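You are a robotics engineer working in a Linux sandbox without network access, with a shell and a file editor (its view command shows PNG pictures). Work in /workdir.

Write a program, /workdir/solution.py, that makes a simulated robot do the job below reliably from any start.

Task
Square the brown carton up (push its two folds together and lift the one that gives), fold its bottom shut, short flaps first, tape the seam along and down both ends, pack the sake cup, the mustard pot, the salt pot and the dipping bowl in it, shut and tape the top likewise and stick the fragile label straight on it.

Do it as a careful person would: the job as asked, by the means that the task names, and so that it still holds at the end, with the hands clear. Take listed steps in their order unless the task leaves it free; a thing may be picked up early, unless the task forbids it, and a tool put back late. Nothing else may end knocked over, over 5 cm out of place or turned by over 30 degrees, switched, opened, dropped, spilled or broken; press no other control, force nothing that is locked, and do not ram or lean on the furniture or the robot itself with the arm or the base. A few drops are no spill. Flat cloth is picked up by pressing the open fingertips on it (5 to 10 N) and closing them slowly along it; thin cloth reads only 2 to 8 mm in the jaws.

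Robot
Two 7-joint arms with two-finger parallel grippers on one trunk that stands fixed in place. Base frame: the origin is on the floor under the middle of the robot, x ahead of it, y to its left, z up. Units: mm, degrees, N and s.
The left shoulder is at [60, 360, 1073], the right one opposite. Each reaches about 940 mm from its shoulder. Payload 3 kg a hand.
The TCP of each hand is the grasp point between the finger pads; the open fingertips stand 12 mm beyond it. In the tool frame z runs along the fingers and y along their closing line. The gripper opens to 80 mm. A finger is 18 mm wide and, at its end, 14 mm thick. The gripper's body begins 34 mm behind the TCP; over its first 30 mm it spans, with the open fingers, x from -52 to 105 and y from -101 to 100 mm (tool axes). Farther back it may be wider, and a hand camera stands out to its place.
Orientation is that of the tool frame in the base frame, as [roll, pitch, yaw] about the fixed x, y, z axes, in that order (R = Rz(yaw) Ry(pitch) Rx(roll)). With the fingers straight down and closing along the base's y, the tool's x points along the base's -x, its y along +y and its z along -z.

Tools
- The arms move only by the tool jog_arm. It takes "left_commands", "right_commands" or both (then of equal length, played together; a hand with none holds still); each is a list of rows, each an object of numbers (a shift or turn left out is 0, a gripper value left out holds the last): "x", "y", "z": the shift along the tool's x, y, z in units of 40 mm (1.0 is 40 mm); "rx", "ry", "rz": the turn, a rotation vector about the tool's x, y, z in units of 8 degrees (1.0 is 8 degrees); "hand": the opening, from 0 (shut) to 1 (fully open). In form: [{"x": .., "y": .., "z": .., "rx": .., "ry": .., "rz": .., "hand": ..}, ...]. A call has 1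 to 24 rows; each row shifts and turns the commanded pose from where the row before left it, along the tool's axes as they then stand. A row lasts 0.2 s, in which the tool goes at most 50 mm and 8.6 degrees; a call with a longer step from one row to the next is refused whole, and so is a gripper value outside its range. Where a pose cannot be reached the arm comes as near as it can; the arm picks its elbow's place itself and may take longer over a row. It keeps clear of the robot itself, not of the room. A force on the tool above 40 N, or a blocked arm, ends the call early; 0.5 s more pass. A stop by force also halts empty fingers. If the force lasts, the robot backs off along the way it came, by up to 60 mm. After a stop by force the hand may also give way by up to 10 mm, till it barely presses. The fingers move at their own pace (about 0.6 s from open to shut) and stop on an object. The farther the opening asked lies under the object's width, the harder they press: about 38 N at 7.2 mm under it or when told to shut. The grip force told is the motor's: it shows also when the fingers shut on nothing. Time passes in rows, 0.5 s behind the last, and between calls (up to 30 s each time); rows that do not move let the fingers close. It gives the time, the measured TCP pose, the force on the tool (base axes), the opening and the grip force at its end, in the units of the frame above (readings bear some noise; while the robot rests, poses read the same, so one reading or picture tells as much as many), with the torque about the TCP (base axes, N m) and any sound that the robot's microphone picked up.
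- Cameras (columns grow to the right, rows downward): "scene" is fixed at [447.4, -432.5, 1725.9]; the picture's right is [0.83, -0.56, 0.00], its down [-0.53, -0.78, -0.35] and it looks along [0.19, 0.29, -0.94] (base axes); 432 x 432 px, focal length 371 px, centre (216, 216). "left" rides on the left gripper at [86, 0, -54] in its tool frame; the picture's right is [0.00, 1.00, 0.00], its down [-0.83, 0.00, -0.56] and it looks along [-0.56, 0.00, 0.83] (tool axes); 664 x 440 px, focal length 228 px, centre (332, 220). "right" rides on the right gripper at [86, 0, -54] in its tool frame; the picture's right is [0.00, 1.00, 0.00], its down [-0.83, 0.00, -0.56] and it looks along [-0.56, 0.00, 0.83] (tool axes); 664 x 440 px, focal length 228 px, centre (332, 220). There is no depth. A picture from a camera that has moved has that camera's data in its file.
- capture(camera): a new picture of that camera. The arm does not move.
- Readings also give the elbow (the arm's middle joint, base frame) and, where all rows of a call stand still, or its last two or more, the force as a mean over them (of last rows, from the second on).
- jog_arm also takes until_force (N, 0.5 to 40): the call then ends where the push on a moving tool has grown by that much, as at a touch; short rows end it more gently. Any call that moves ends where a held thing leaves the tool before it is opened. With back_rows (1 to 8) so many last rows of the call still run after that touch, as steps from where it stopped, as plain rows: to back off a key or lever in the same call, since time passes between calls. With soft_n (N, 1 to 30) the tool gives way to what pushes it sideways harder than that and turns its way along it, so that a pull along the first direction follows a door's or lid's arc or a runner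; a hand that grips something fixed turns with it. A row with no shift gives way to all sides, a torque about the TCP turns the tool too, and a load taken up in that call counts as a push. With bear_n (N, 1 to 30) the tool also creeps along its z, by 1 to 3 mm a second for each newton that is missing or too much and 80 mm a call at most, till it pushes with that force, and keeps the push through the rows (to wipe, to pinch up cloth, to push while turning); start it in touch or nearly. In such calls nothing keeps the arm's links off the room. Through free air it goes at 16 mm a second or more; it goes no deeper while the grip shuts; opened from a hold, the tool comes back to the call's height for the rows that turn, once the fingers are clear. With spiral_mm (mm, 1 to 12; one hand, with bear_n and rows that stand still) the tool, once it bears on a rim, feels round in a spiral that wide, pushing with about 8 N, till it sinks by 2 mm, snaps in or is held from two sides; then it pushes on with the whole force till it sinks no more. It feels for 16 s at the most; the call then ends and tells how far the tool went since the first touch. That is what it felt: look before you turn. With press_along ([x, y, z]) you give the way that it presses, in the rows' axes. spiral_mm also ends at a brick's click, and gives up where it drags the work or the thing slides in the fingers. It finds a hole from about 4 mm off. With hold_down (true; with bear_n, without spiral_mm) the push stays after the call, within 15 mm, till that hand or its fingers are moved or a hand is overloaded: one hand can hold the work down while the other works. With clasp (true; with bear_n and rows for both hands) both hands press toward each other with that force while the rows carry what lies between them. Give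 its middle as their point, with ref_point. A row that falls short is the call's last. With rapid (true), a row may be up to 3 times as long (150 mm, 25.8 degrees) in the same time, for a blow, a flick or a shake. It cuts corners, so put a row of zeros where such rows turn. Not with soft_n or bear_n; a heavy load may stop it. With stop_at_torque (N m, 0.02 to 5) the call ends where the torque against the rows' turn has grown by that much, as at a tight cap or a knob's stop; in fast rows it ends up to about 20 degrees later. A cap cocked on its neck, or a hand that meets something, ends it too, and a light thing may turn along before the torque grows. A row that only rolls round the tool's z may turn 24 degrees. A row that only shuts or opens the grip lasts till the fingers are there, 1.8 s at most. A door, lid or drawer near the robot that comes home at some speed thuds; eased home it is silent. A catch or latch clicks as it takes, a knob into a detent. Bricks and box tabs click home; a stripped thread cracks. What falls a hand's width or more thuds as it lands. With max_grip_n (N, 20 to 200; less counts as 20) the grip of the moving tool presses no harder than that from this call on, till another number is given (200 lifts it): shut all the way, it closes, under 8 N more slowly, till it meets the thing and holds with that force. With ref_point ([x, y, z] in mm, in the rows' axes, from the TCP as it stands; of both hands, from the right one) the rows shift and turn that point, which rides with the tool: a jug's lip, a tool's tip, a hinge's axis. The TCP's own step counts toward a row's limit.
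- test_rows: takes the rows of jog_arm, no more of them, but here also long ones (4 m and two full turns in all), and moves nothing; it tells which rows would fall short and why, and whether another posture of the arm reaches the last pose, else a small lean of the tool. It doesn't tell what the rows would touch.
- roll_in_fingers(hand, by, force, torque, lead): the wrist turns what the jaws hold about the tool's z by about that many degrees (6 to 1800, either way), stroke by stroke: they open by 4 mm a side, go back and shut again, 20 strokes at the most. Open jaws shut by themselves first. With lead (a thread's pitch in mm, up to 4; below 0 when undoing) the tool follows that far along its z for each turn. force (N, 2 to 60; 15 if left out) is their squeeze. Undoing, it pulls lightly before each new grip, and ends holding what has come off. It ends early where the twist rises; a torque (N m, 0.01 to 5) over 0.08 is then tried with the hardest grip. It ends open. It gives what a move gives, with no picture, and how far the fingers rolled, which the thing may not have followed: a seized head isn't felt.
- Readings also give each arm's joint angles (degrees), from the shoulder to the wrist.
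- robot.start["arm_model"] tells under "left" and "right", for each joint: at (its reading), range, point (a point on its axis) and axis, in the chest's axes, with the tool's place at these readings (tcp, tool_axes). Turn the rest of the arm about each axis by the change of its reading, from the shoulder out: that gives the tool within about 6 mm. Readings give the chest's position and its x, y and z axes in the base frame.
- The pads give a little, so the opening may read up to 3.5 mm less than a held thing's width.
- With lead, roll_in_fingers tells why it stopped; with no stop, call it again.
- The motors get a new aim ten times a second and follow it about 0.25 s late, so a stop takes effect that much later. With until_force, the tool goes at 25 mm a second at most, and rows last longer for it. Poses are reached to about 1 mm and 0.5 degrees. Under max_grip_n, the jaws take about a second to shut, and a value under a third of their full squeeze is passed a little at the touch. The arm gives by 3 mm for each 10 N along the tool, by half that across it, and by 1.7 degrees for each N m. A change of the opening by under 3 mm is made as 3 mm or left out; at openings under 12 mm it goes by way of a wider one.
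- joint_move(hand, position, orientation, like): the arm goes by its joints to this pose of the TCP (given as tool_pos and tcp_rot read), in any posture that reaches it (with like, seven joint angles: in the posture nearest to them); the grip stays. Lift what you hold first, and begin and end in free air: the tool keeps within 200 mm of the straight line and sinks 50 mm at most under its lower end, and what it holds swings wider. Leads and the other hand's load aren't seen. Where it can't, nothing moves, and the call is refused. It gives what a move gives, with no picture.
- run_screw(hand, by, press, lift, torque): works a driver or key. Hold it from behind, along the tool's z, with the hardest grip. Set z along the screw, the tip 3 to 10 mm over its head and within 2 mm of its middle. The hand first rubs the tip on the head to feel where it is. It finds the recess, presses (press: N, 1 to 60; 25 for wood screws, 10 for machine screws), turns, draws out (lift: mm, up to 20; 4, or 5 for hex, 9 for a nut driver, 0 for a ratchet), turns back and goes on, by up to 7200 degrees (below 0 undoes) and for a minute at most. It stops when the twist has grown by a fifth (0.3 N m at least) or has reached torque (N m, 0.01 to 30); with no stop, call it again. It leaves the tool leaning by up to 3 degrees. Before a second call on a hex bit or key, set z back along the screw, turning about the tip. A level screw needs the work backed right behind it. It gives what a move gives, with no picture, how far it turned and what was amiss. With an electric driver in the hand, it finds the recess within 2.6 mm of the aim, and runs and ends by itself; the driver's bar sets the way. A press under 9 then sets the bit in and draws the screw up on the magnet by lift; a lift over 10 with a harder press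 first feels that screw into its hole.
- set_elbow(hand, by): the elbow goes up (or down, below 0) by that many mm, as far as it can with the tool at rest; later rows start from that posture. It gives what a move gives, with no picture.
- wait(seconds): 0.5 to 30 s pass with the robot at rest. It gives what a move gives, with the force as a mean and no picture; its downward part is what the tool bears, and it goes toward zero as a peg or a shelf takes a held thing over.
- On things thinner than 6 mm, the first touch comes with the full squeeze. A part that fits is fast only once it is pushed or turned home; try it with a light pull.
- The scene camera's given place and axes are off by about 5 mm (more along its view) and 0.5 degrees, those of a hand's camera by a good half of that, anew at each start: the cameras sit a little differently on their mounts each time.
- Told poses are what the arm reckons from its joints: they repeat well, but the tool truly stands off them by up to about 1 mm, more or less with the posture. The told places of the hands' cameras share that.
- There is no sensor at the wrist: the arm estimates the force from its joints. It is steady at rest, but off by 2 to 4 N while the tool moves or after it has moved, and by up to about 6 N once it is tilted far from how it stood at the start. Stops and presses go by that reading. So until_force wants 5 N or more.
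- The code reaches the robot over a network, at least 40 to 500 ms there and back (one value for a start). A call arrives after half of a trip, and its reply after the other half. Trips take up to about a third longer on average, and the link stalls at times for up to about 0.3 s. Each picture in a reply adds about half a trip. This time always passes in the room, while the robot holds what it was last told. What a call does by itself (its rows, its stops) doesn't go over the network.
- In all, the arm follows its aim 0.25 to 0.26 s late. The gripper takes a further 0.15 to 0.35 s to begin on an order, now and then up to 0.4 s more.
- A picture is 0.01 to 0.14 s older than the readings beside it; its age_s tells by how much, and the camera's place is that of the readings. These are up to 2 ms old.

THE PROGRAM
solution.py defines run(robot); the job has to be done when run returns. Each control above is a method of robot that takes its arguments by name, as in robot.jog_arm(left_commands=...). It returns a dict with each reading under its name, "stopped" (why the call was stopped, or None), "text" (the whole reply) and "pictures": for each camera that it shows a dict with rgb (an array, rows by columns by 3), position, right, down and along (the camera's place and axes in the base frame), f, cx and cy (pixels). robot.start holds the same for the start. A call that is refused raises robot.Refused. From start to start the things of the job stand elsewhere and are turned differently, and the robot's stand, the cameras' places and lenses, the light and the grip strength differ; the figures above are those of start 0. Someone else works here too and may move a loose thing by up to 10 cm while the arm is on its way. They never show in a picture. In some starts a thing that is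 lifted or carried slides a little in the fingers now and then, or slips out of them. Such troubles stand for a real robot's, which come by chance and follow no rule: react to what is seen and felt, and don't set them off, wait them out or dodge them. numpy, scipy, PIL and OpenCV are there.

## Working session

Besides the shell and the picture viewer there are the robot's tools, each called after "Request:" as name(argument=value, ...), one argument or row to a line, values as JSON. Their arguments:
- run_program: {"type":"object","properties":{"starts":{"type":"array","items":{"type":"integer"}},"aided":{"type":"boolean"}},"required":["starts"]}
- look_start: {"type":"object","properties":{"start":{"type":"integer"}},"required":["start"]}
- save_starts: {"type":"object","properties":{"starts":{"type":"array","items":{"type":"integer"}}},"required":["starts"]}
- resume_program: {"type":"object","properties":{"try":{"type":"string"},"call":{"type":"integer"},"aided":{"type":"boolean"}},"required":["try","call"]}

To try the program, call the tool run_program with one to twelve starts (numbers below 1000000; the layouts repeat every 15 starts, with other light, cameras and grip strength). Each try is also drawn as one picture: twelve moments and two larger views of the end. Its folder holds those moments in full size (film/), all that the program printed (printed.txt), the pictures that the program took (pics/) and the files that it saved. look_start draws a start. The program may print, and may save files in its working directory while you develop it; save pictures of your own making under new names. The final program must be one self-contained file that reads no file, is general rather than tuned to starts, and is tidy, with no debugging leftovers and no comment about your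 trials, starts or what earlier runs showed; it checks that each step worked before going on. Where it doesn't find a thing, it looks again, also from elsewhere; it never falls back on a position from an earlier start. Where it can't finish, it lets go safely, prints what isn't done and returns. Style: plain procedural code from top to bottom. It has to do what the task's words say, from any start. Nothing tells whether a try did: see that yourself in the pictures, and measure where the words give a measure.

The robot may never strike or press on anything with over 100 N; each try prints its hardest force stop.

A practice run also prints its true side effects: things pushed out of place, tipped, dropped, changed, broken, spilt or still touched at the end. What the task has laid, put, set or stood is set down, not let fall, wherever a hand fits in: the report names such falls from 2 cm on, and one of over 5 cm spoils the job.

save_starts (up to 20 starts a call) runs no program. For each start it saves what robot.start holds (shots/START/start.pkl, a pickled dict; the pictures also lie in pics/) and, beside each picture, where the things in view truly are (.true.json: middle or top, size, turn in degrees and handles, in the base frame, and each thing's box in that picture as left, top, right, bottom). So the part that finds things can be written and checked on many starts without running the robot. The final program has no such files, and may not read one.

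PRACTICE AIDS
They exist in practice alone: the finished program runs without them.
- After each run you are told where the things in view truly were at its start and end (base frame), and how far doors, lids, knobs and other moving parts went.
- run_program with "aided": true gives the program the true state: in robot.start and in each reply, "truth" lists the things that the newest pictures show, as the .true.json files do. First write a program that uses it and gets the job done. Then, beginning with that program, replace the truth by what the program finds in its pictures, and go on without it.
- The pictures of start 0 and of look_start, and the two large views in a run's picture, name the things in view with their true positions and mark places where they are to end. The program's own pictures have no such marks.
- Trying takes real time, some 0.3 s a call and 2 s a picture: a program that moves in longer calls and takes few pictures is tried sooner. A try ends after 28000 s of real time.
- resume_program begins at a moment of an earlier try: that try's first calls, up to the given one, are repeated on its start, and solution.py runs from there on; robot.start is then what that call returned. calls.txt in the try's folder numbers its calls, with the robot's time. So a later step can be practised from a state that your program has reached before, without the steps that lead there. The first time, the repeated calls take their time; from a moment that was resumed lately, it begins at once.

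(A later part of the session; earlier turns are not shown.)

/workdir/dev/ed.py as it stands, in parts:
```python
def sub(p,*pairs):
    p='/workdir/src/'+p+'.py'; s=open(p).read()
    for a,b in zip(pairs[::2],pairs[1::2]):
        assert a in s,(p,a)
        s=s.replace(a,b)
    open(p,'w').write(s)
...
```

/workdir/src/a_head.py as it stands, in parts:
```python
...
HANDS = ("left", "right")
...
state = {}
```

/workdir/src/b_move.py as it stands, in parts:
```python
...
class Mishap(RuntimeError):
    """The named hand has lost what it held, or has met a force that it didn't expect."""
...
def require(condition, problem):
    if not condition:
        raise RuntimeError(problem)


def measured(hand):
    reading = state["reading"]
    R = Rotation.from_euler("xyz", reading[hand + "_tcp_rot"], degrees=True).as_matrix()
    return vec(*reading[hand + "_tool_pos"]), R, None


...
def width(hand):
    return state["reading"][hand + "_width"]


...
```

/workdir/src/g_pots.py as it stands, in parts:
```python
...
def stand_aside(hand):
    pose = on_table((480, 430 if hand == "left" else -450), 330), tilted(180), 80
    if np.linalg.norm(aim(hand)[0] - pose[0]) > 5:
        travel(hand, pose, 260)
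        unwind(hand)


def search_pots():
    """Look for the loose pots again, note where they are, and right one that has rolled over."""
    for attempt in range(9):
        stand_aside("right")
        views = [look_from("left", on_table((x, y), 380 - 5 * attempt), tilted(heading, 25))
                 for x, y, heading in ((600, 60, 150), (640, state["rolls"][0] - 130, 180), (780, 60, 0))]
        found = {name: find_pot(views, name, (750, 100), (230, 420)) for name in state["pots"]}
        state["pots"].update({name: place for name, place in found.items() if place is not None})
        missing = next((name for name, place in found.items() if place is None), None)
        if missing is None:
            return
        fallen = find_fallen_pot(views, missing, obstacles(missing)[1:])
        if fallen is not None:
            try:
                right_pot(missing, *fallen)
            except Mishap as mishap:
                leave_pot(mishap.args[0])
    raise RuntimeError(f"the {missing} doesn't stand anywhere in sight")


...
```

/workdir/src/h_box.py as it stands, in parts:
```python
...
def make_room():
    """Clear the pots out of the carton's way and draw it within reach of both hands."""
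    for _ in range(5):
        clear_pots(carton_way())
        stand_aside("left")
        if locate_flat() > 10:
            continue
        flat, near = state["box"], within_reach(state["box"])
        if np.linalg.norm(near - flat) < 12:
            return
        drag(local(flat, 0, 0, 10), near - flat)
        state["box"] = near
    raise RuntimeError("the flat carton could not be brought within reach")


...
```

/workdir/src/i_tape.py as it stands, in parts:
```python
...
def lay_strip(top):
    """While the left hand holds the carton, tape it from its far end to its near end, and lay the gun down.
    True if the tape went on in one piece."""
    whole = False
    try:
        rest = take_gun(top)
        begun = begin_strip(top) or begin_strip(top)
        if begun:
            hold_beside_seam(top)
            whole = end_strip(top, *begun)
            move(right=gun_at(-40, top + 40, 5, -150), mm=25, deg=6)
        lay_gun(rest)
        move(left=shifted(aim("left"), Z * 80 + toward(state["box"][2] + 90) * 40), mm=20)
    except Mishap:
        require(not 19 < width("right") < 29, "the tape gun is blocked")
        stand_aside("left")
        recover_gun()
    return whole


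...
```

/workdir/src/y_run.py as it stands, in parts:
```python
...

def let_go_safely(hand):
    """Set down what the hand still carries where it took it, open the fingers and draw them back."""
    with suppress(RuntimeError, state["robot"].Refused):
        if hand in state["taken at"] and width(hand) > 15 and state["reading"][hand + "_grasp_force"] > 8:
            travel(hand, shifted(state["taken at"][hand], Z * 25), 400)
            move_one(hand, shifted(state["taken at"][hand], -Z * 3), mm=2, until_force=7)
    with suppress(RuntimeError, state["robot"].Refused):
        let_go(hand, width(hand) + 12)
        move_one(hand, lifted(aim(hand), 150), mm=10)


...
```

```bash
cd /workdir/runs && grep -H "SLID red" 096*/log.txt 103*/log.txt 108*/log.txt 109*/log.txt | sed -E 's/^([^/]*)\/log.txt:([0-9]+ [a-z_]+):[0-9]+ .*SLID red tape gun (\[[^]]*\]).*/\1 \2 \3/' | cut -c1-80; grep -E "^(129|13[0-3]) " 109_start148/log.txt | sed -E 's/.*(SLID.*|gun\[.*)/\1/' | cut -c1-160
```

```text
096_start110 110 begin_strip [-1.6  0.9 -1.5]
096_start110 362 carry_gun [ 24.5 -21.8  54.4]
096_start113 109 take_gun [14.8 -1.8 32.7]
096_start115 153 carry_gun [-19.2  -0.5   8.1]
096_start115 157 lay_gun [-0.2  0.2 -2.6]
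096_start121 337 end_strip [ 0.9  2.  -0.4]
096_start121 338 end_strip [-0.4 -2.3 -0.6]
096_start134 129 carry_gun [-0.2  2.2 -1.9]
103_start140 334 take_gun [10.1 -0.3 27.1]
103_start140 335 carry_gun [ 8.7 -0.5  8.2]
103_start140 336 carry_gun [-5.4 -1.  -3.8]
103_start140 338 carry_gun [2.1 0.8 2.2]
103_start140 339 carry_gun [-5.3 -0.3 -4.1]
103_start140 340 lay_gun [-1.   2.5 -2.8]
103_start141 368 carry_gun [ 0.3 -2.3  1.1]
108_start148 128 carry_gun [ -5.6 -35.9  30.8]
108_start151 118 carry_gun [-0.8  2.6 -1.4]
108_start151 338 carry_gun [-0.6  1.9 -1. ]
108_start154 144 carry_gun [-1.8  3.2 -1.7]
108_start154 177 end_strip [2.  0.6 0.9]
108_start154 180 carry_gun [-2.3 -1.4  0.2]
108_start154 181 carry_gun [ 2.1 -1.9  1.3]
108_start154 416 carry_gun [-1.5  2.8 -1.4]
108_start154 440 end_strip [-1.9 -1.5  0.3]
108_start154 448 end_strip [1.6 1.6 0.2]
108_start154 451 carry_gun [-1.9 -2.4  0.5]
108_start154 452 carry_gun [ 1.9 -1.2  0.6]
108_start158 359 end_strip [ 1.5  1.4 -0.9]
109_start148 127 carry_gun [-13.2   0.6  16.1]
109_start148 129 lay_gun [-4.6  0.1 -8.9]
gun[841,-466,769]/1
130 lay_gun:2 L[-1,-2,16]w70  C[645,-254,866]/-20/90 lw=87
131 lay_gun:3 R[-2,2,0]w56  C[645,-254,866]/-20/90 lw=87
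132 lay_gun:4 R[-1,1,-1]w56  C[645,-254,866]/-20/90 lw=87
133 lay_strip:12 L[0,-2,-1]w70  C[645,-251,866]/-19/90 bt=2 lw=87
```

Request:
resume_program(
  try="108_start150",
  call=416,
  aided=true,
)

```text
start 150: the program ran to its end; ended at 1301 s after 37 calls; force stops 0; side effects: none; picture: runs/110_start150/film.png
truly, at the start (base frame, mm): brown carton middle [759.0, -274.0, 742.0], turned -83.0 degrees; sake cup middle [710.0, 59.0, 760.0], turned 129.0 degrees; brown carton inside top [715.0, -280.0, 818.0], turned -83.0 degrees; mustard pot middle [655.0, 155.0, 761.0], turned -132.0 degrees; salt pot middle [787.0, -99.0, 759.0], turned -110.0 degrees; dipping bowl middle [639.0, -90.0, 757.0], turned -165.0 degrees; fragile label middle [831.0, 96.0, 815.0], turned -88.0 degrees; label feeder middle [857.0, 97.0, 777.0], turned -88.0 degrees; brown carton back bottom flap middle [689.0, -434.0, 751.0], turned to 0.0 degrees (shut 90.0, open 0.0); brown carton front bottom flap middle [671.0, -285.0, 742.0], turned to 0.0 degrees (shut 90.0, open 0.0); brown carton left bottom flap middle [671.0, -255.0, 748.0], turned to 0.0 degrees (shut 90.0, open 0.0); brown carton right bottom flap middle [697.0, -463.0, 744.0], turned to -0.0 degrees (shut 90.0, open 0.0); brown carton back wall middle [777.0, -423.0, 751.0], turned to 178.0 degrees (shut 90.0, open 0.0); brown carton left wall middle [755.0, -244.0, 748.0], turned to 2.0 degrees (shut 90.0, open 0.0); brown carton right wall middle [781.0, -453.0, 744.0], turned to 2.0 degrees (shut 90.0, open 0.0)
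truly, at the end (base frame, mm): brown carton middle [651.0, -248.0, 792.0], turned 160.0 degrees; fragile label middle [683.0, -139.0, 845.0], turned -110.0 degrees; red tape gun middle [893.0, -603.0, 769.0], turned -3.0 degrees; brown carton right top flap middle [611.0, -150.0, 839.0], turned to 89.9 degrees (shut 90.0, open 0.0); brown carton back top flap middle [686.0, -138.0, 843.0], turned to 90.2 degrees (shut 90.0, open 0.0); brown carton right wall middle [575.0, -138.0, 792.0], turned to 87.6 degrees (shut 90.0, open 0.0); brown carton front top flap middle [665.0, -212.0, 843.0], turned to 90.1 degrees (shut 90.0, open 0.0); brown carton back wall middle [699.0, -102.0, 792.0], turned to 92.4 degrees (shut 90.0, open 0.0); brown carton left top flap middle [739.0, -200.0, 839.0], turned to 89.9 degrees (shut 90.0, open 0.0); brown carton left wall middle [776.0, -212.0, 792.0], turned to 87.6 degrees (shut 90.0, open 0.0); scrap crock middle [1170.0, -600.0, 824.0], turned -90.0 degrees; label feeder middle [857.0, 97.0, 777.0], turned -88.0 degrees
truly, parts that move: brown carton back bottom flap turns from 90 (shut) to 0 (open) degrees: 0 at the start, -2.2 to 90.3 on the way, 90 at the end; brown carton front bottom flap turns from 90 (shut) to 0 (open) degrees: 0 at the start, -0.1 to 90.3 on the way, 90 at the end; brown carton left bottom flap turns from 90 (shut) to 0 (open) degrees: 0 at the start, 0 to 145 on the way, 89.7 at the end; brown carton right bottom flap turns from 90 (shut) to 0 (open) degrees: -0 at the start, -0 to 146.9 on the way, 89.7 at the end; brown carton back wall turns from 90 (shut) to 0 (open) degrees: 178 at the start, 45.9 to 178 on the way, 92.4 at the end; brown carton left wall turns from 90 (shut) to 0 (open)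 degrees: 2 at the start, 2 to 134.1 on the way, 87.6 at the end; brown carton right wall turns from 90 (shut) to 0 (open) degrees: 2 at the start, 2 to 134.1 on the way, 87.6 at the end; brown carton back top flap turns from 90 (shut) to 0 (open) degrees: 0 at the start, -87.5 to 90.3 on the way, 90.2 at the end
OK to return_gun 453
```

```bash
cd /workdir/dev && cat x_gun.py; cat > x_blk.py <<'E'
_take=take_gun
def take_gun(top):
    if not state.get('blk'):
        state['blk']=True
        state['aim']={h:measured(h) for h in HANDS}
        raise Mishap('right','x')
    return _take(top)
E
./build from=108_start148:tape_bottom last=tape_bottom add=x_blk.py
```

```text
def regun():
    state['aim']={h:measured(h) for h in HANDS}
    recover_gun()
    locate_box(SKIRT,90,90); fold_long_flaps(SKIRT, 20, HANDS); hold_seam(SKIRT)
STEPS=[regun,tape_bottom]
resume 108_start148 call 77
built 1864
```

Request:
resume_program(
  try="108_start148",
  call=129,
  aided=true,
)

```text
start 148: the program ran to its end; ended at 364 s after 3 calls; force stops 0; side effects: pk carton back bottom is still touched; pk gun is still touched; picture: runs/111_start148/film.png
truly, at the start (base frame, mm): brown carton middle [731.0, -73.0, 742.0], turned -93.0 degrees; sake cup middle [625.0, 235.0, 760.0], turned 134.0 degrees; brown carton inside top [686.0, -71.0, 818.0], turned -93.0 degrees; mustard pot middle [718.0, 243.0, 761.0], turned -49.0 degrees; salt pot middle [894.0, 91.0, 759.0], turned -24.0 degrees; dipping bowl middle [649.0, 121.0, 757.0], turned 172.0 degrees; fragile label middle [862.0, 282.0, 815.0], turned -81.0 degrees; brown carton back bottom flap middle [634.0, -218.0, 751.0], turned to 0.0 degrees (shut 90.0, open 0.0); brown carton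 front bottom flap middle [642.0, -68.0, 742.0], turned to 0.0 degrees (shut 90.0, open 0.0); brown carton left bottom flap middle [648.0, -39.0, 748.0], turned to 0.0 degrees (shut 90.0, open 0.0); brown carton back wall middle [723.0, -223.0, 751.0], turned to 178.0 degrees (shut 90.0, open 0.0); brown carton left wall middle [733.0, -43.0, 748.0], turned to 2.0 degrees (shut 90.0, open 0.0); brown carton back top flap middle [811.0, -228.0, 751.0], turned to 0.0 degrees (shut 90.0, open 0.0); brown carton left top flap middle [817.0, -48.0, 748.0], turned to 0.0 degrees (shut 90.0, open 0.0); brown carton front top flap middle [820.0, -78.0, 742.0], turned to 0.0 degrees (shut 90.0, open 0.0)
truly, at the end (base frame, mm): brown carton middle [645.0, -255.0, 866.0], turned -20.0 degrees; sake cup middle [625.0, 235.0, 760.0], turned 134.0 degrees; brown carton inside top [670.0, -182.0, 911.0], turned -20.0 degrees; mustard pot middle [718.0, 243.0, 761.0], turned -49.0 degrees; salt pot middle [894.0, 91.0, 759.0], turned -24.0 degrees; dipping bowl middle [649.0, 121.0, 757.0], turned 172.0 degrees; fragile label middle [862.0, 282.0, 815.0], turned -81.0 degrees; brown carton back bottom flap middle [689.0, -148.0, 917.0], turned to 90.3 degrees (shut 90.0, open 0.0); red tape gun middle [813.0, -450.0, 886.0], turned -40.0 degrees; brown carton back wall middle [702.0, -112.0, 866.0], turned to 92.6 degrees (shut 90.0, open 0.0); brown carton right bottom flap middle [739.0, -205.0, 913.0], turned to 90.0 degrees (shut 90.0, open 0.0); brown carton left bottom flap middle [608.0, -162.0, 913.0], turned to 90.1 degrees (shut 90.0, open 0.0); brown carton front bottom flap middle [657.0, -219.0, 917.0], turned to 90.2 degrees (shut 90.0, open 0.0); brown carton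 left wall middle [573.0, -148.0, 866.0], turned to 87.4 degrees (shut 90.0, open 0.0); brown carton back top flap middle [702.0, -113.0, 778.0], turned to 0.5 degrees (shut 90.0, open 0.0); brown carton left top flap middle [573.0, -148.0, 782.0], turned to 0.0 degrees (shut 90.0, open 0.0)
truly, parts that move: brown carton back bottom flap turns from 90 (shut) to 0 (open) degrees: 0 at the start, 0 to 90.3 on the way, 90.3 at the end; brown carton front bottom flap turns from 90 (shut) to 0 (open) degrees: 0 at the start, 0 to 90.3 on the way, 90.2 at the end; brown carton left bottom flap turns from 90 (shut) to 0 (open) degrees: 0 at the start, 0 to 90.1 on the way, 90.1 at the end; brown carton back wall turns from 90 (shut) to 0 (open) degrees: 178 at the start, 92.6 to 178 on the way, 92.6 at the end; brown carton left wall turns from 90 (shut) to 0 (open) degrees: 2 at the start, 2 to 87.4 on the way, 87.4 at the end; brown carton back top flap turns from 90 (shut) to 0 (open) degrees: 0 at the start, 0 to 0.5 on the way, 0.5 at the end; brown carton left top flap turns from 90 (shut) to 0 (open) degrees: 0 at the start, 0 to 0 on the way, 0 at the end; brown carton front top flap turns from 90 (shut) to 0 (open) degrees: 0 at the start, 0 to 0 on the way, 0 at the end
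FAILED in tape_bottom 77 RuntimeError('the tape gun is blocked')
```

```bash
cd /workdir/dev && grep -v "^   OFF\|feel_wall\| cap " ../runs/111_start148/log.txt | sed -E 's/\(the readings are from after the stop\)//; s/ (bt|ft|lt|rt|lw)=[-0-9]+//g' | cut -c1-150 | head -44
```

```text
t0 1798850413.719697
picked 77
== tape_bottom 77
run:1858 tape_bottom:1720 tape_seam:1523 lay_strip:1515 require:130
```

```bash
cd /workdir/dev && python3 - <<'E'
from ed import sub
y=open('/workdir/src/y_run.py').read()
a=y.index('def let_go_safely'); b=y.index('STEPS = ')
f=y[a:b]; open('/workdir/src/y_run.py','w').write(y[:a]+y[b:])
sub('g_pots','def search_pots():', f+'def search_pots():')
sub('i_tape','''        require(not 19 < width("right") < 29, "the tape gun is blocked")
        stand_aside("left")
''','''        stand_aside("left")
        if 19 < width("right") < 29:   # the gun has only slid, and has run into something
            let_go_safely("right")
''')
E
sed -i "s/        raise Mishap('right','x')/        state['taken at']['right']=gun_grip(grippable(state['gun home'],8)); raise Mishap('right','x')/" x_blk.py
./build from=108_start148:tape_bottom last=tape_bottom add=x_blk.py
```

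```text
resume 108_start148 call 77
built 1865
```

Request:
resume_program(
  try="108_start148",
  call=129,
  aided=true,
)

```text
start 148: the program ran to its end; ended at 559 s after 80 calls; force stops 0; side effects: none; picture: runs/112_start148/film.png
truly, at the start (base frame, mm): brown carton middle [731.0, -73.0, 742.0], turned -93.0 degrees; sake cup middle [625.0, 235.0, 760.0], turned 134.0 degrees; brown carton inside top [686.0, -71.0, 818.0], turned -93.0 degrees; mustard pot middle [718.0, 243.0, 761.0], turned -49.0 degrees; salt pot middle [894.0, 91.0, 759.0], turned -24.0 degrees; dipping bowl middle [649.0, 121.0, 757.0], turned 172.0 degrees; fragile label middle [862.0, 282.0, 815.0], turned -81.0 degrees; brown carton back bottom flap middle [634.0, -218.0, 751.0], turned to 0.0 degrees (shut 90.0, open 0.0); brown carton front bottom flap middle [642.0, -68.0, 742.0], turned to 0.0 degrees (shut 90.0, open 0.0); brown carton left bottom flap middle [648.0, -39.0, 748.0], turned to 0.0 degrees (shut 90.0, open 0.0); brown carton back wall middle [723.0, -223.0, 751.0], turned to 178.0 degrees (shut 90.0, open 0.0); brown carton left wall middle [733.0, -43.0, 748.0], turned to 2.0 degrees (shut 90.0, open 0.0); brown carton back top flap middle [811.0, -228.0, 751.0], turned to 0.0 degrees (shut 90.0, open 0.0); brown carton left top flap middle [817.0, -48.0, 748.0], turned to 0.0 degrees (shut 90.0, open 0.0); brown carton front top flap middle [820.0, -78.0, 742.0], turned to 0.0 degrees (shut 90.0, open 0.0)
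truly, at the end (base frame, mm): brown carton middle [644.0, -251.0, 866.0], turned -19.0 degrees; sake cup middle [625.0, 235.0, 760.0], turned 134.0 degrees; brown carton inside top [669.0, -179.0, 911.0], turned -19.0 degrees; mustard pot middle [718.0, 243.0, 761.0], turned -49.0 degrees; salt pot middle [894.0, 91.0, 759.0], turned -24.0 degrees; dipping bowl middle [649.0, 121.0, 757.0], turned 172.0 degrees; fragile label middle [862.0, 282.0, 815.0], turned -81.0 degrees; brown carton left bottom flap middle [607.0, -158.0, 913.0], turned to 90.0 degrees (shut 90.0, open 0.0); brown carton front bottom flap middle [656.0, -215.0, 917.0], turned to 90.2 degrees (shut 90.0, open 0.0); brown carton back bottom flap middle [688.0, -144.0, 917.0], turned to 90.3 degrees (shut 90.0, open 0.0); brown carton left wall middle [572.0, -144.0, 866.0], turned to 87.4 degrees (shut 90.0, open 0.0); brown carton back wall middle [701.0, -108.0, 866.0], turned to 92.6 degrees (shut 90.0, open 0.0); brown carton right bottom flap middle [738.0, -201.0, 913.0], turned to 90.0 degrees (shut 90.0, open 0.0); brown carton right wall middle [773.0, -215.0, 866.0], turned to 87.4 degrees (shut 90.0, open 0.0); brown carton front top flap middle [644.0, -251.0, 778.0], turned to 0.1 degrees (shut 90.0, open 0.0); brown carton left top flap middle [572.0, -144.0, 782.0], turned to 0.0 degrees (shut 90.0, open 0.0)
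truly, parts that move: brown carton back bottom flap turns from 90 (shut) to 0 (open) degrees: 0 at the start, 0 to 90.3 on the way, 90.3 at the end; brown carton front bottom flap turns from 90 (shut) to 0 (open) degrees: 0 at the start, 0 to 90.3 on the way, 90.2 at the end; brown carton left bottom flap turns from 90 (shut) to 0 (open) degrees: 0 at the start, 0 to 90.1 on the way, 90 at the end; brown carton back wall turns from 90 (shut) to 0 (open) degrees: 178 at the start, 92.5 to 178 on the way, 92.6 at the end; brown carton left wall turns from 90 (shut) to 0 (open) degrees: 2 at the start, 2 to 87.5 on the way, 87.4 at the end; brown carton back top flap turns from 90 (shut) to 0 (open) degrees: 0 at the start, 0 to 1.9 on the way, 1.9 at the end; brown carton left top flap turns from 90 (shut) to 0 (open) degrees: 0 at the start, 0 to 0 on the way, 0 at the end; brown carton front top flap turns from 90 (shut) to 0 (open) degrees: 0 at the start, -0.1 to 0.2 on the way, 0.1 at the end
OK to tape_bottom 157
```

```bash
cd /workdir/dev && grep -v "^   OFF\|feel_wall\| cap " ../runs/112_start148/log.txt | sed -E 's/\(the readings are from after the stop\)//; s/ (bt|ft|lt|rt|lw)=[-0-9]+//g' | cut -c1-150 | head -30
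```

```text
t0 1798850470.0400343
picked 77
== tape_bottom 77
78 stand_aside:3 L[0,0,1]w80  C[642,-253,866]/-20/90 bowl[649,121,757] labe[862,282,815]/-81 must[718,243,761] gun[814,-451,886]/-40t53 cup[625,235,76
79 let_go_safely:4 R[-1,1,-4]w22  C[642,-253,866]/-20/90 gun[823,-466,1001]/1 croc[1170,-450,824]/-90
80 let_go_safely:4 R[-2,2,-4]w22  C[642,-253,866]/-20/90 gun[823,-466,794]/1
81 let_go_safely:5 R[-3,1,2]w22 stopped in row 15 (right hand): the force on the tool changed by as much as was asked; the commanded pose now lies on 
82 let_go_safely:7 R[-1,0,1]w34  C[642,-253,866]/-20/90 gun[823,-466,769]/1
83 let_go_safely:8 R[-2,0,-2]w34  C[642,-253,866]/-20/90
84 recover_gun:3 R[-2,0,-2]w56  C[642,-253,866]/-20/90
85 look_from:1 R[-1,0,-1]w80  C[642,-253,866]/-20/90
86 look_from:1 R[-2,1,-2]w80  C[642,-253,866]/-20/90
88 look_from:1 R[1,0,0]w80  C[642,-253,866]/-20/90
89 look_from:1 R[2,0,0]w80  C[642,-253,866]/-20/90
91 look_from:1 R[1,1,0]w80  C[642,-253,866]/-20/90
   find_gun [] -> [ 822.6 -465.6    1.7]
93 look_from_stations:2 L[1,0,0]w80 R[0,1,-1]w80  C[642,-253,866]/-20/90
   find_box [] -> (([ 669.5, -182.8,  -19.9]), (0.6841515388407394)) true [ 670.5 -182.   -20. ]
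96 fold_long_flaps:3 L[0,0,0]w70 R[-2,3,-1]w70  C[642,-253,866]/-20/90
97 fold_long_flaps:4 L[-3,1,6]w70 R[-4,3,9]w70  C[642,-254,866]/-20/90
98 hold_seam:6 L[-3,1,5]w70 R[-5,2,9]w70  C[642,-254,866]/-20/90
99 hold_seam:7 L[1,-1,1]w20  C[642,-253,866]/-20/90
100 hold_seam:8 L[-1,-1,8]w20  C[642,-253,866]/-20/90
101 hold_seam:9 R[-2,6,-2]w70  C[642,-253,866]/-20/90
102 look_from:1 R[-1,0,1]w80  C[642,-253,866]/-20/90
   find_gun [] -> [ 822.4 -465.6    1.6]
104 grip_handle:1 R[-3,1,0]w56  C[642,-253,866]/-20/90
105 grip_handle:2 R[-2,2,0]w56  C[642,-253,866]/-20/90
106 grip_handle:2 R[-2,2,0]w22  C[642,-253,866]/-20/90 gun[823,-465,769]/2
107 grip_handle:2 R[-1,2,0]w22  C[642,-253,866]/-20/90
```

```bash
cd /workdir && ls && cp -r src src_113 && cat src/[a-y]_*.py > solution.py && wc -l solution.py && python3 -m pyflakes solution.py 2>&1 | head; python3 -c "import ast;ast.parse(open('solution.py').read())"
```

```text
__pycache__
dev
pics
runs
shots
solution.py
src
src_067
src_072
src_080
src_084
src_088
src_089
src_090
src_098
src_102
src_105
src_108
start0
v
1771 solution.py
python3.13: No module named pyflakes
```

```bash
cd /workdir && sed -n 1,420p solution.py
```

```text
"""Square up a flat carton, tape its bottom, pack four pots, tape its top and label it.

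Units are mm, degrees and N, in the robot's base frame. A pose is (TCP position, tool axes as columns,
opening or None). The carton's own axes are u (along the seam), w (across it) and z (up from the table).
"""
import itertools
import re
from contextlib import suppress

import cv2
import numpy as np
from scipy.optimize import least_squares
from scipy.spatial.transform import Rotation

X, Y, Z = np.eye(3)
HANDS = ("left", "right")
LOWEST_HEADING = {"left": -60, "right": 55}   # each wrist turns through one circle from here
ARM = 717        # from the shoulder to the wrist, at the most
FREE_PACE = 35   # mm a row, in free air only

HALF_LENGTH, HALF_WIDTH, BOARD, FLAP = 105, 75, 3.5, 75
WALL, SKIRT = 98.5, 74     # upside down, the carton stands that much higher on its open top flaps
HEIGHT = WALL + 2 * BOARD
WORK_SPOT = (672, -180)    # both hands reach all round the carton here
ACROSS, ALONG = -90, -20   # the seam's heading for short flaps and packing, and for long flaps and tape

POTS = {   # height, radius of the mouth, how much redder and yellower than the carton the rim is
    "dipping bowl": (35, 18, (0.2, -0.15)),
    "salt pot": (39, 17, (-0.04, -0.07)),
    "sake cup": (41, 18.5, (-0.28, -0.5)),
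    "mustard pot": (43, 13.5, (0.08, 0.33)),
}
SLEEVE = (0.08, 0.05)                # the same for a pot's card sleeve
HIGHEST_GRIP = {"dipping bowl": 40, "salt pot": 36, "sake cup": 42, "mustard pot": 48}
POT_RADIUS, POT_GRIP = 27.5, 30      # with the TCP that high, the fingertips hold a pot's card sleeve
FEEDER, LABEL_ASIDE = 75, 36         # the label's height on its feeder, and its place beside the seam
ROLL_RADIUS, ROLL_HEIGHT, ROLLS_APART = 59, 75, 1090   # the paper rolls at both ends of the bench
GUN_GRIP, GUN_TILT = -37, -17   # the head-heavy tape gun can't sag from here: its handle lies against the hand
GUN_BALLS = ((-140, -17, 18), (-80, -17, 18), (36, 9.5, 56), (135, -45, 30))   # u, w and radius
GUN_UPRIGHT = (150, 45, 5, -170)   # where the gun is turned upright beside the carton, see gun_at
ANY, CARD, CLAY, DARK = (0, 0, 0), (3, 8, 4), (0, 8, 4), (-3, 0, -3)   # contrasts, see outline
LIGHT, GREY, RED = (4, 0, 0), (0, -6, -6), (0, 4, -2)

state = {}


# ---------------------------------------------------------------- geometry

def vec(*values):
    return np.array(values, float)


def unit(v):
    return v / np.linalg.norm(v)


def cos(angle):
    return np.cos(np.radians(angle))


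def sin(angle):
    return np.sin(np.radians(angle))


def turn(axis, angle):
    return Rotation.from_rotvec(unit(axis) * np.radians(angle)).as_matrix()


def toward(heading):
    return vec(cos(heading), sin(heading), 0)


def heading_of(v):
    return np.degrees(np.arctan2(v[1], v[0]))


def on_table(place, height=0):
    return vec(place[0], place[1], state["table"] + height)


def local(place, u, w, z):
    """The point (u, w, z) of a thing that stands at place = (x, y, heading)."""
    return on_table(place, z) + toward(place[2]) * u + toward(place[2] + 90) * w


def axes(z, y):
    """Tool axes with the fingers along z and closing along y."""
    x = unit(np.cross(y, z))
    return np.column_stack([x, np.cross(unit(z), x), unit(z)])


def tilted(heading, tilt=0):
    """Tool axes with the camera toward heading and the fingers swung that way by tilt from straight down."""
    return axes(toward(heading) * sin(tilt) - Z * cos(tilt), toward(heading - 90))


def tips_at(point, R, opening=None, edge=0):
    """The pose that has the fingertips (or their edge, at that tool x) at point."""
    return point - R @ vec(edge, 0, 12), R, opening


def eye_at(point, R):
    return point - R @ vec(86, 0, -54), R, 80


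def shifted(pose, shift, opening=None):
    return pose[0] + shift, pose[1], pose[2] if opening is None else opening


# ---------------------------------------------------------------- motion

class Mishap(RuntimeError):
    """The named hand has lost what it held, or has met a force that it didn't expect."""


class OutOfReach(RuntimeError):
    """An arm fell short of its pose."""


def call(name, **arguments):
    reply = getattr(state["robot"], name)(**arguments)
    if "left_tool_pos" in reply:
        state["reading"] = reply
    state["heard"] += " ".join(line for line in reply["text"].splitlines() if "heard" in line)
    return reply


def require(condition, problem):
    if not condition:
        raise RuntimeError(problem)


def measured(hand):
    reading = state["reading"]
    R = Rotation.from_euler("xyz", reading[hand + "_tcp_rot"], degrees=True).as_matrix()
    return vec(*reading[hand + "_tool_pos"]), R, None


def aim(hand):
    return state["aim"][hand]


def width(hand):
    return state["reading"][hand + "_width"]


def force(hand):
    return vec(*state["reading"][hand + "_force"])


def shoulder(hand):
    start = state["robot"].start
    return vec(*start["arm_model"][hand]["point"][0]) + start["chest position"]


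def swing_and_heading(hand, R):
    """Split tool axes into a swing from straight down (a rotation vector) and the camera's heading."""
    across = np.cross(-Z, R[:, 2])
    swing = across * np.arccos(np.clip(-R[2, 2], -1, 1)) / max(np.linalg.norm(across), 1e-9)
    heading = heading_of(Rotation.from_rotvec(-swing).apply(R[:, 0]))
    return swing, (heading - LOWEST_HEADING[hand]) % 360 + LOWEST_HEADING[hand]


def between(hand, a, b, part):
    """The pose that part of the way from a to b, turning the way round that the wrist allows."""
    (swing_a, heading_a), (swing_b, heading_b) = swing_and_heading(hand, a[1]), swing_and_heading(hand, b[1])
    swing = Rotation.from_rotvec(swing_a + (swing_b - swing_a) * part).as_matrix()
    return a[0] + (b[0] - a[0]) * part, swing @ tilted(heading_a + (heading_b - heading_a) * part), b[2]


def rows_needed(hand, a, b, mm, deg):
    way = [between(hand, a, b, part)[1] for part in np.linspace(0, 1, 7)]
    angle = 6 * max(np.degrees(Rotation.from_matrix(p.T @ q).magnitude()) for p, q in zip(way, way[1:]))
    return max(1, int(np.ceil(max(np.linalg.norm(b[0] - a[0]) / mm, angle / deg))))


def row(a, b):
    step = [*a[1].T @ (b[0] - a[0]) / 40, *Rotation.from_matrix(a[1].T @ b[1]).as_rotvec(degrees=True) / 8]
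    command = dict(zip(("x", "y", "z", "rx", "ry", "rz"), map(float, step)))
    if b[2] is not None:
        command["hand"] = float(np.clip(b[2] / 80, 0, 1))
    return command


def move(left=None, right=None, mm=FREE_PACE, deg=7.5, slack=20, **options):
    """Take one or both hands through their poses in step, at mm and deg a row. True if a touch ended it.

    Rows are relative, so the robot's aim is reckoned along; readings taken in free air put the reckoning right.
    A few rows may fall short, by up to slack."""
    goals = {hand: way if isinstance(way, list) else [way]
             for hand, way in zip(HANDS, (left, right)) if way is not None}
    path = {hand: [aim(hand)] for hand in goals}
    for index in range(max(map(len, goals.values()))):
        legs = {hand: (path[hand][-1], way[min(index, len(way) - 1)]) for hand, way in goals.items()}
        count = max(rows_needed(hand, *leg, mm, deg) for hand, leg in legs.items())
        for hand, leg in legs.items():
            path[hand] += [between(hand, *leg, (k + 1) / count) for k in range(count)]
    for first in range(0, max(map(len, path.values())) - 1, 24):
        piece = {hand: way[first:first + 25] for hand, way in path.items()}
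        commands = {hand + "_commands": [row(a, b) for a, b in zip(way, way[1:])] for hand, way in piece.items()}
        idle = {hand: measured(hand) for hand in HANDS if hand not in piece}
        reply = call("jog_arm", **commands, **options)
        stop, short = reply["stopped"], re.search(r"row (\d+): [^;]*; short by ([\d.]+) mm", reply["text"])
        state["aim"].update({hand: measured(hand) if stop or short else (*way[-1][:2], None) for hand, way in piece.items()})
        for hand, pose in idle.items():
            if stop and np.linalg.norm(aim(hand)[0] - pose[0]) > 1:   # a stop also slackens the other hand's press
                call("jog_arm", **{hand + "_commands": [row(pose, aim(hand))]})
        if stop and "until_force" in options and ("as was asked" in stop or "its limit" in stop):
            return True
        if stop:
            raise Mishap(max(piece, key=lambda hand: hand + " hand" in stop), stop)
        if short:   # the call ended at that row
            if float(short[2]) >= slack:
                raise OutOfReach(short[0])
            rest = {hand: way[first + int(short[1]) + 1:] for hand, way in path.items()}
            return any(rest.values()) and move(**rest, mm=mm, deg=deg, slack=slack - 3, **options)
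    if mm == FREE_PACE:
        state["aim"].update({hand: measured(hand) for hand in goals})
    return False


def move_one(hand, way, **options):
    return move(**{hand: way}, **options)


def unwind(hand, drift=30):
    """Rows let the elbow and the wrist drift till joints come to their ends. With the hand in free air, undo that."""
    reading, heading = state["reading"], heading_of(aim(hand)[0] - shoulder(hand))
    angles = reading[hand + "_joint angles"]
    if abs(angles[2]) > drift or abs(angles[4]) > 90:
        with suppress(state["robot"].Refused):
            call("joint_move", hand=hand, position=reading[hand + "_tool_pos"], orientation=reading[hand + "_tcp_rot"],
                 like=[float(-heading if hand == "left" else heading), 0, 0, angles[3], 0, 60, angles[6]])
            state["aim"][hand] = measured(hand)


def shut(hand, newtons):
    """Shut the fingers and tell how thick the thing between them is."""
    with suppress(Mishap):   # a thing that lines up with the pads can jolt the hand
        move_one(hand, shifted(aim(hand), 0, 0), mm=1, max_grip_n=newtons)
    return width(hand)


def let_go(hand, opening):
    move_one(hand, shifted(aim(hand), 0, opening), mm=1)


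# ---------------------------------------------------------------- cameras

def seated(picture, mount):
    """A camera's place and axes (right, down, along as columns), corrected by how it sits on its mount."""
    R = np.column_stack([picture["right"], picture["down"], picture["along"]])
    return picture["position"] + R @ mount[:3], R @ Rotation.from_rotvec(mount[3:], degrees=True).as_matrix()


def project(view, points):
    seen = (points - view["eye"]) @ view["axes"]
    depth = np.maximum(seen[..., 2:], 1e-3)
    return seen[..., :2] / depth * view["f"] + (view["cx"] - 0.5, view["cy"] - 0.5)


def sight_lines(view, pixels):
    """Unit vectors through pixels, in the camera's own axes."""
    lines = np.column_stack([(pixels - (view["cx"] - 0.5, view["cy"] - 0.5)) / view["f"], np.ones(len(pixels))])
    return lines / np.linalg.norm(lines, axis=1, keepdims=True)


def hide(view, corners):
    """Mark what lies behind a convex body as not seen."""
    outline = cv2.convexHull(np.clip(project(view, corners), -5000, 5000).astype(np.int32))
    cv2.fillConvexPoly(view["clear"], outline, 0)


def make_view(hand, picture):
    view = dict(picture, hand=hand, clear=np.ones(picture["rgb"].shape[:2], np.uint8))
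    view["eye"], view["axes"] = seated(picture, state["mount"].get(hand, np.zeros(6)))
    (tcp, R, _), gap, spare = measured(hand), width(hand) / 2, 2 if hand in state["mount"] else 9
    for side in (-1, 1):
        finger = [(x * (half + spare), side * (gap + y), z) for x in (-1, 1)
                  for half, thick, z in ((9, 15, 12 + spare), (12, 30, -40)) for y in (-spare, thick + spare)]
        hide(view, tcp + vec(*finger) @ R.T)
    hide(view, tcp + vec(*itertools.product((-30, 20), (-104, 104), (-34 + spare, -60))) @ R.T)
    return view


def look(hand):
    return make_view(hand, call("capture", camera=hand)["pictures"][hand])


def calibrate(views):
    """Find how both hand cameras sit on their mounts from features that several pictures share."""
    sift, pairs = cv2.SIFT_create(1500, contrastThreshold=0.008), []
    features = [sift.detectAndCompute(cv2.cvtColor(view["rgb"], cv2.COLOR_RGB2GRAY), view["clear"]) for view in views]
    for i, j in itertools.combinations(range(len(views)), 2):
        matches = [best for best, second in cv2.BFMatcher().knnMatch(features[i][1], features[j][1], k=2)
                   if best.distance < 0.8 * second.distance]
        if matches:
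            pairs.append((i, sight_lines(views[i], vec(*[features[i][0][m.queryIdx].pt for m in matches]) - 0.25),
                          j, sight_lines(views[j], vec(*[features[j][0][m.trainIdx].pt for m in matches]) - 0.25)))

    def crossings(mounts):
        """For each match, by how many pixels the sight lines miss each other, and at what height."""
        cameras = [seated(view, mounts.reshape(2, 6)[HANDS.index(view["hand"])]) for view in views]
        misses, heights = [], []
        for i, a, j, b in pairs:
            a, b, base = a @ cameras[i][1].T, b @ cameras[j][1].T, cameras[j][0] - cameras[i][0]
            normal = np.cross(a, b)
            size = np.linalg.norm(normal, axis=1) + 1e-9
            far_a, far_b = ((np.cross(base, line) * normal).sum(1) / size ** 2 for line in (b, a))
            misses.append(normal @ base / size / np.clip(np.hypot(far_a, far_b), 300, 2000) * views[i]["f"])
            heights.append(cameras[i][0][2] + far_a * a[:, 2])
        return np.concatenate(misses), np.concatenate(heights)

    mounts, spread = np.zeros(12), np.tile([3, 3, 5, 0.3, 0.3, 0.3], 2)
    for slack in (4, 1.2, 0.4):
        good = abs(crossings(mounts)[0]) < 4 * slack
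        mounts = least_squares(lambda m: np.r_[crossings(m)[0][good], 0.3 * m / spread], mounts,
                               loss="cauchy", f_scale=slack, x_scale=spread).x
    require(good.sum() > 150, "the hand cameras' pictures share too little to calibrate them")
    state["mount"] = dict(zip(HANDS, mounts.reshape(2, 6)))
    for view in views:
        view["eye"], view["axes"] = seated(view, state["mount"][view["hand"]])
    return crossings(mounts)[1][good]


# ---------------------------------------------------------------- fitting outlines to pictures

def shades(view, blur):
    """Per pixel: how light, how red and how yellow it is (all as logarithms), and whether it is clear."""
    if ("shades", blur) not in view:
        red, green, blue = np.log(cv2.GaussianBlur(view["rgb"].astype(np.float32), (0, 0), blur) + 20).transpose(2, 0, 1)
        view["shades", blur] = np.dstack([(red + green + blue) / 3, red - green, green - blue, view["clear"]])
    return view["shades", blur]


def sample(view, points, blur=0.7):
    pixels = np.clip(project(view, points), -9, 9999).astype(np.float32)
    values = cv2.remap(shades(view, blur), pixels.reshape(len(pixels), -1, 2), None, cv2.INTER_LINEAR)
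    return values.reshape(*points.shape[:-1], 4)


def colours(view, points):
    """How red and how yellow those of the points are that the view shows."""
    seen = sample(view, points)
    return seen[seen[:, 3] > 0.99, 1:3]


def outline(corners, spacing, contrast, closed=True):
    """Rows of (point, direction, contrast) along a polygon. The contrast weighs by how much its left side is
    lighter, redder and yellower than its right side; zeros stand for any difference."""
    corners, rows = vec(*corners), []
    for a, b in list(zip(corners, np.roll(corners, -1, 0)))[:None if closed else -1]:
        count = max(1, round(np.linalg.norm(b - a) / spacing))
        rows += [(*a + (b - a) * (k + 0.5) / count, *unit(b - a), *contrast) for k in range(count)]
    return vec(*rows)


def rectangle(u0, u1, w0, w1, z):
    return [(u0, w0, z), (u1, w0, z), (u1, w1, z), (u0, w1, z)]


def circle(u, w, z, radius):
    return [vec(u, w, z) + toward(angle) * radius / cos(9) for angle in range(0, 360, 18)]


def silhouette(view, place, corners, spacing, contrast):
    """The outline that a convex body at about this place shows to a camera."""
    pixels = project(view, vec(*[local(place, *corner) for corner in corners])).astype(np.float32)
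    return outline(vec(*corners)[cv2.convexHull(pixels, clockwise=True, returnPoints=False).ravel()], spacing, contrast)


def match(views, edges, places, step):
    """How well the edges show in the views (1 at best), for each place (x, y, heading, rise)."""
    R = Rotation.from_euler("z", places[:, 2:3], degrees=True).as_matrix().transpose(0, 2, 1).astype(np.float32)
    origins = (places[:, None, [0, 1, 3]] + Z * state["table"]).astype(np.float32)
    total = seen = 0
    for view, rows in zip(views, edges):
        points = origins + rows[:, :3].astype(np.float32) @ R
        left = np.cross(view["eye"].astype(np.float32) - points, rows[:, 3:6].astype(np.float32) @ R)
        left *= max(1.6, 0.7 * step) / np.sqrt((left * left).sum(-1, keepdims=True))
        inner, outer = (sample(view, points + side * left, 0.7 if step < 5 else 1.5) for side in (1, -1))
        change, clear = (inner - outer)[..., :3], inner[..., 3] * outer[..., 3] > 0.99
        strength = np.where(rows[:, 6:].any(1), (change * rows[:, 6:]).sum(-1), abs(change) @ vec(4, 8, 6))
        total, seen = total + (strength / np.hypot(strength, 1) * clear).sum(1), seen + clear.sum(1)
    return total / np.maximum(seen, 0.7 * np.sqrt(len(views)) * np.mean([len(rows) for rows in edges]))


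def fit(views, edges, guess, spans, step):
    """Search round a place, coarse to fine, by spans in x, y, heading and rise. Gives the place and its match."""
    edges = edges if isinstance(edges, list) else [edges] * len(views)
    best, spans = np.r_[guess, 0, 0][:4], np.r_[spans, 0, 0][:4]
    per_mm = vec(1, 1, np.degrees(1 / max(np.hypot(*rows[:, :2].T).mean() for rows in edges)), 1)
    while True:
        ranges = [np.arange(-n, n + 1) for n in np.ceil(spans / per_mm / step - 1e-6)]
        places = best + vec(*itertools.product(*ranges)) * per_mm * step
        scores = np.concatenate([match(views, edges, places[k:k + 2000], step) for k in range(0, len(places), 2000)])
        best = places[scores.argmax()]
        if step < 0.4:
            return best, scores.max()
        spans, step = (spans > 0) * per_mm * step, step / 2


# ---------------------------------------------------------------- finding things

def find_flat(views, guess, spans, rise):
    """The flat carton's middle and the heading from its left fold to its right one."""
    half = [(-181, 0, 6), (-181, -50, 6), (-177.5, -52, 7), (-177.5, -123, 7), (-33, -123, 12), (-28, -127, 13),
            (178, -127, 12), (178, -52, 12), (181.5, -50, 11), (181.5, 0, 11)]
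    corners = half + [(u, -w, z) for u, w, z in half[-2:0:-1]]
    place = fit(views, outline(corners, 70, CARD), guess, spans, 10)[0]
    place, score = fit(views, outline(corners, 15, CARD), place, (6, 6, 2, rise), 3)
    return place if score > 0.4 else None


def find_gun(views, guess, spans, side=1):
    """The gun's middle and the heading of its nose. Side is 1 where its red hub is up, -1 where its grey plate is,
    and 0 where it stands on its edge."""
    plate = [(u, w, 58) for u, w in ((-38, -24), (62, -24), (146, 42), (144, 53), (-38, 30))]
    rims = [[(36 + way * 53 * cos(a), way * 25, 57 + 53 * sin(a)) for a in range(0, 181, 18)] for way in (1, -1)]
    head = {1: outline(circle(36, 9.5, 54.5, 37), 99, RED), -1: outline(plate, 22, GREY),
```

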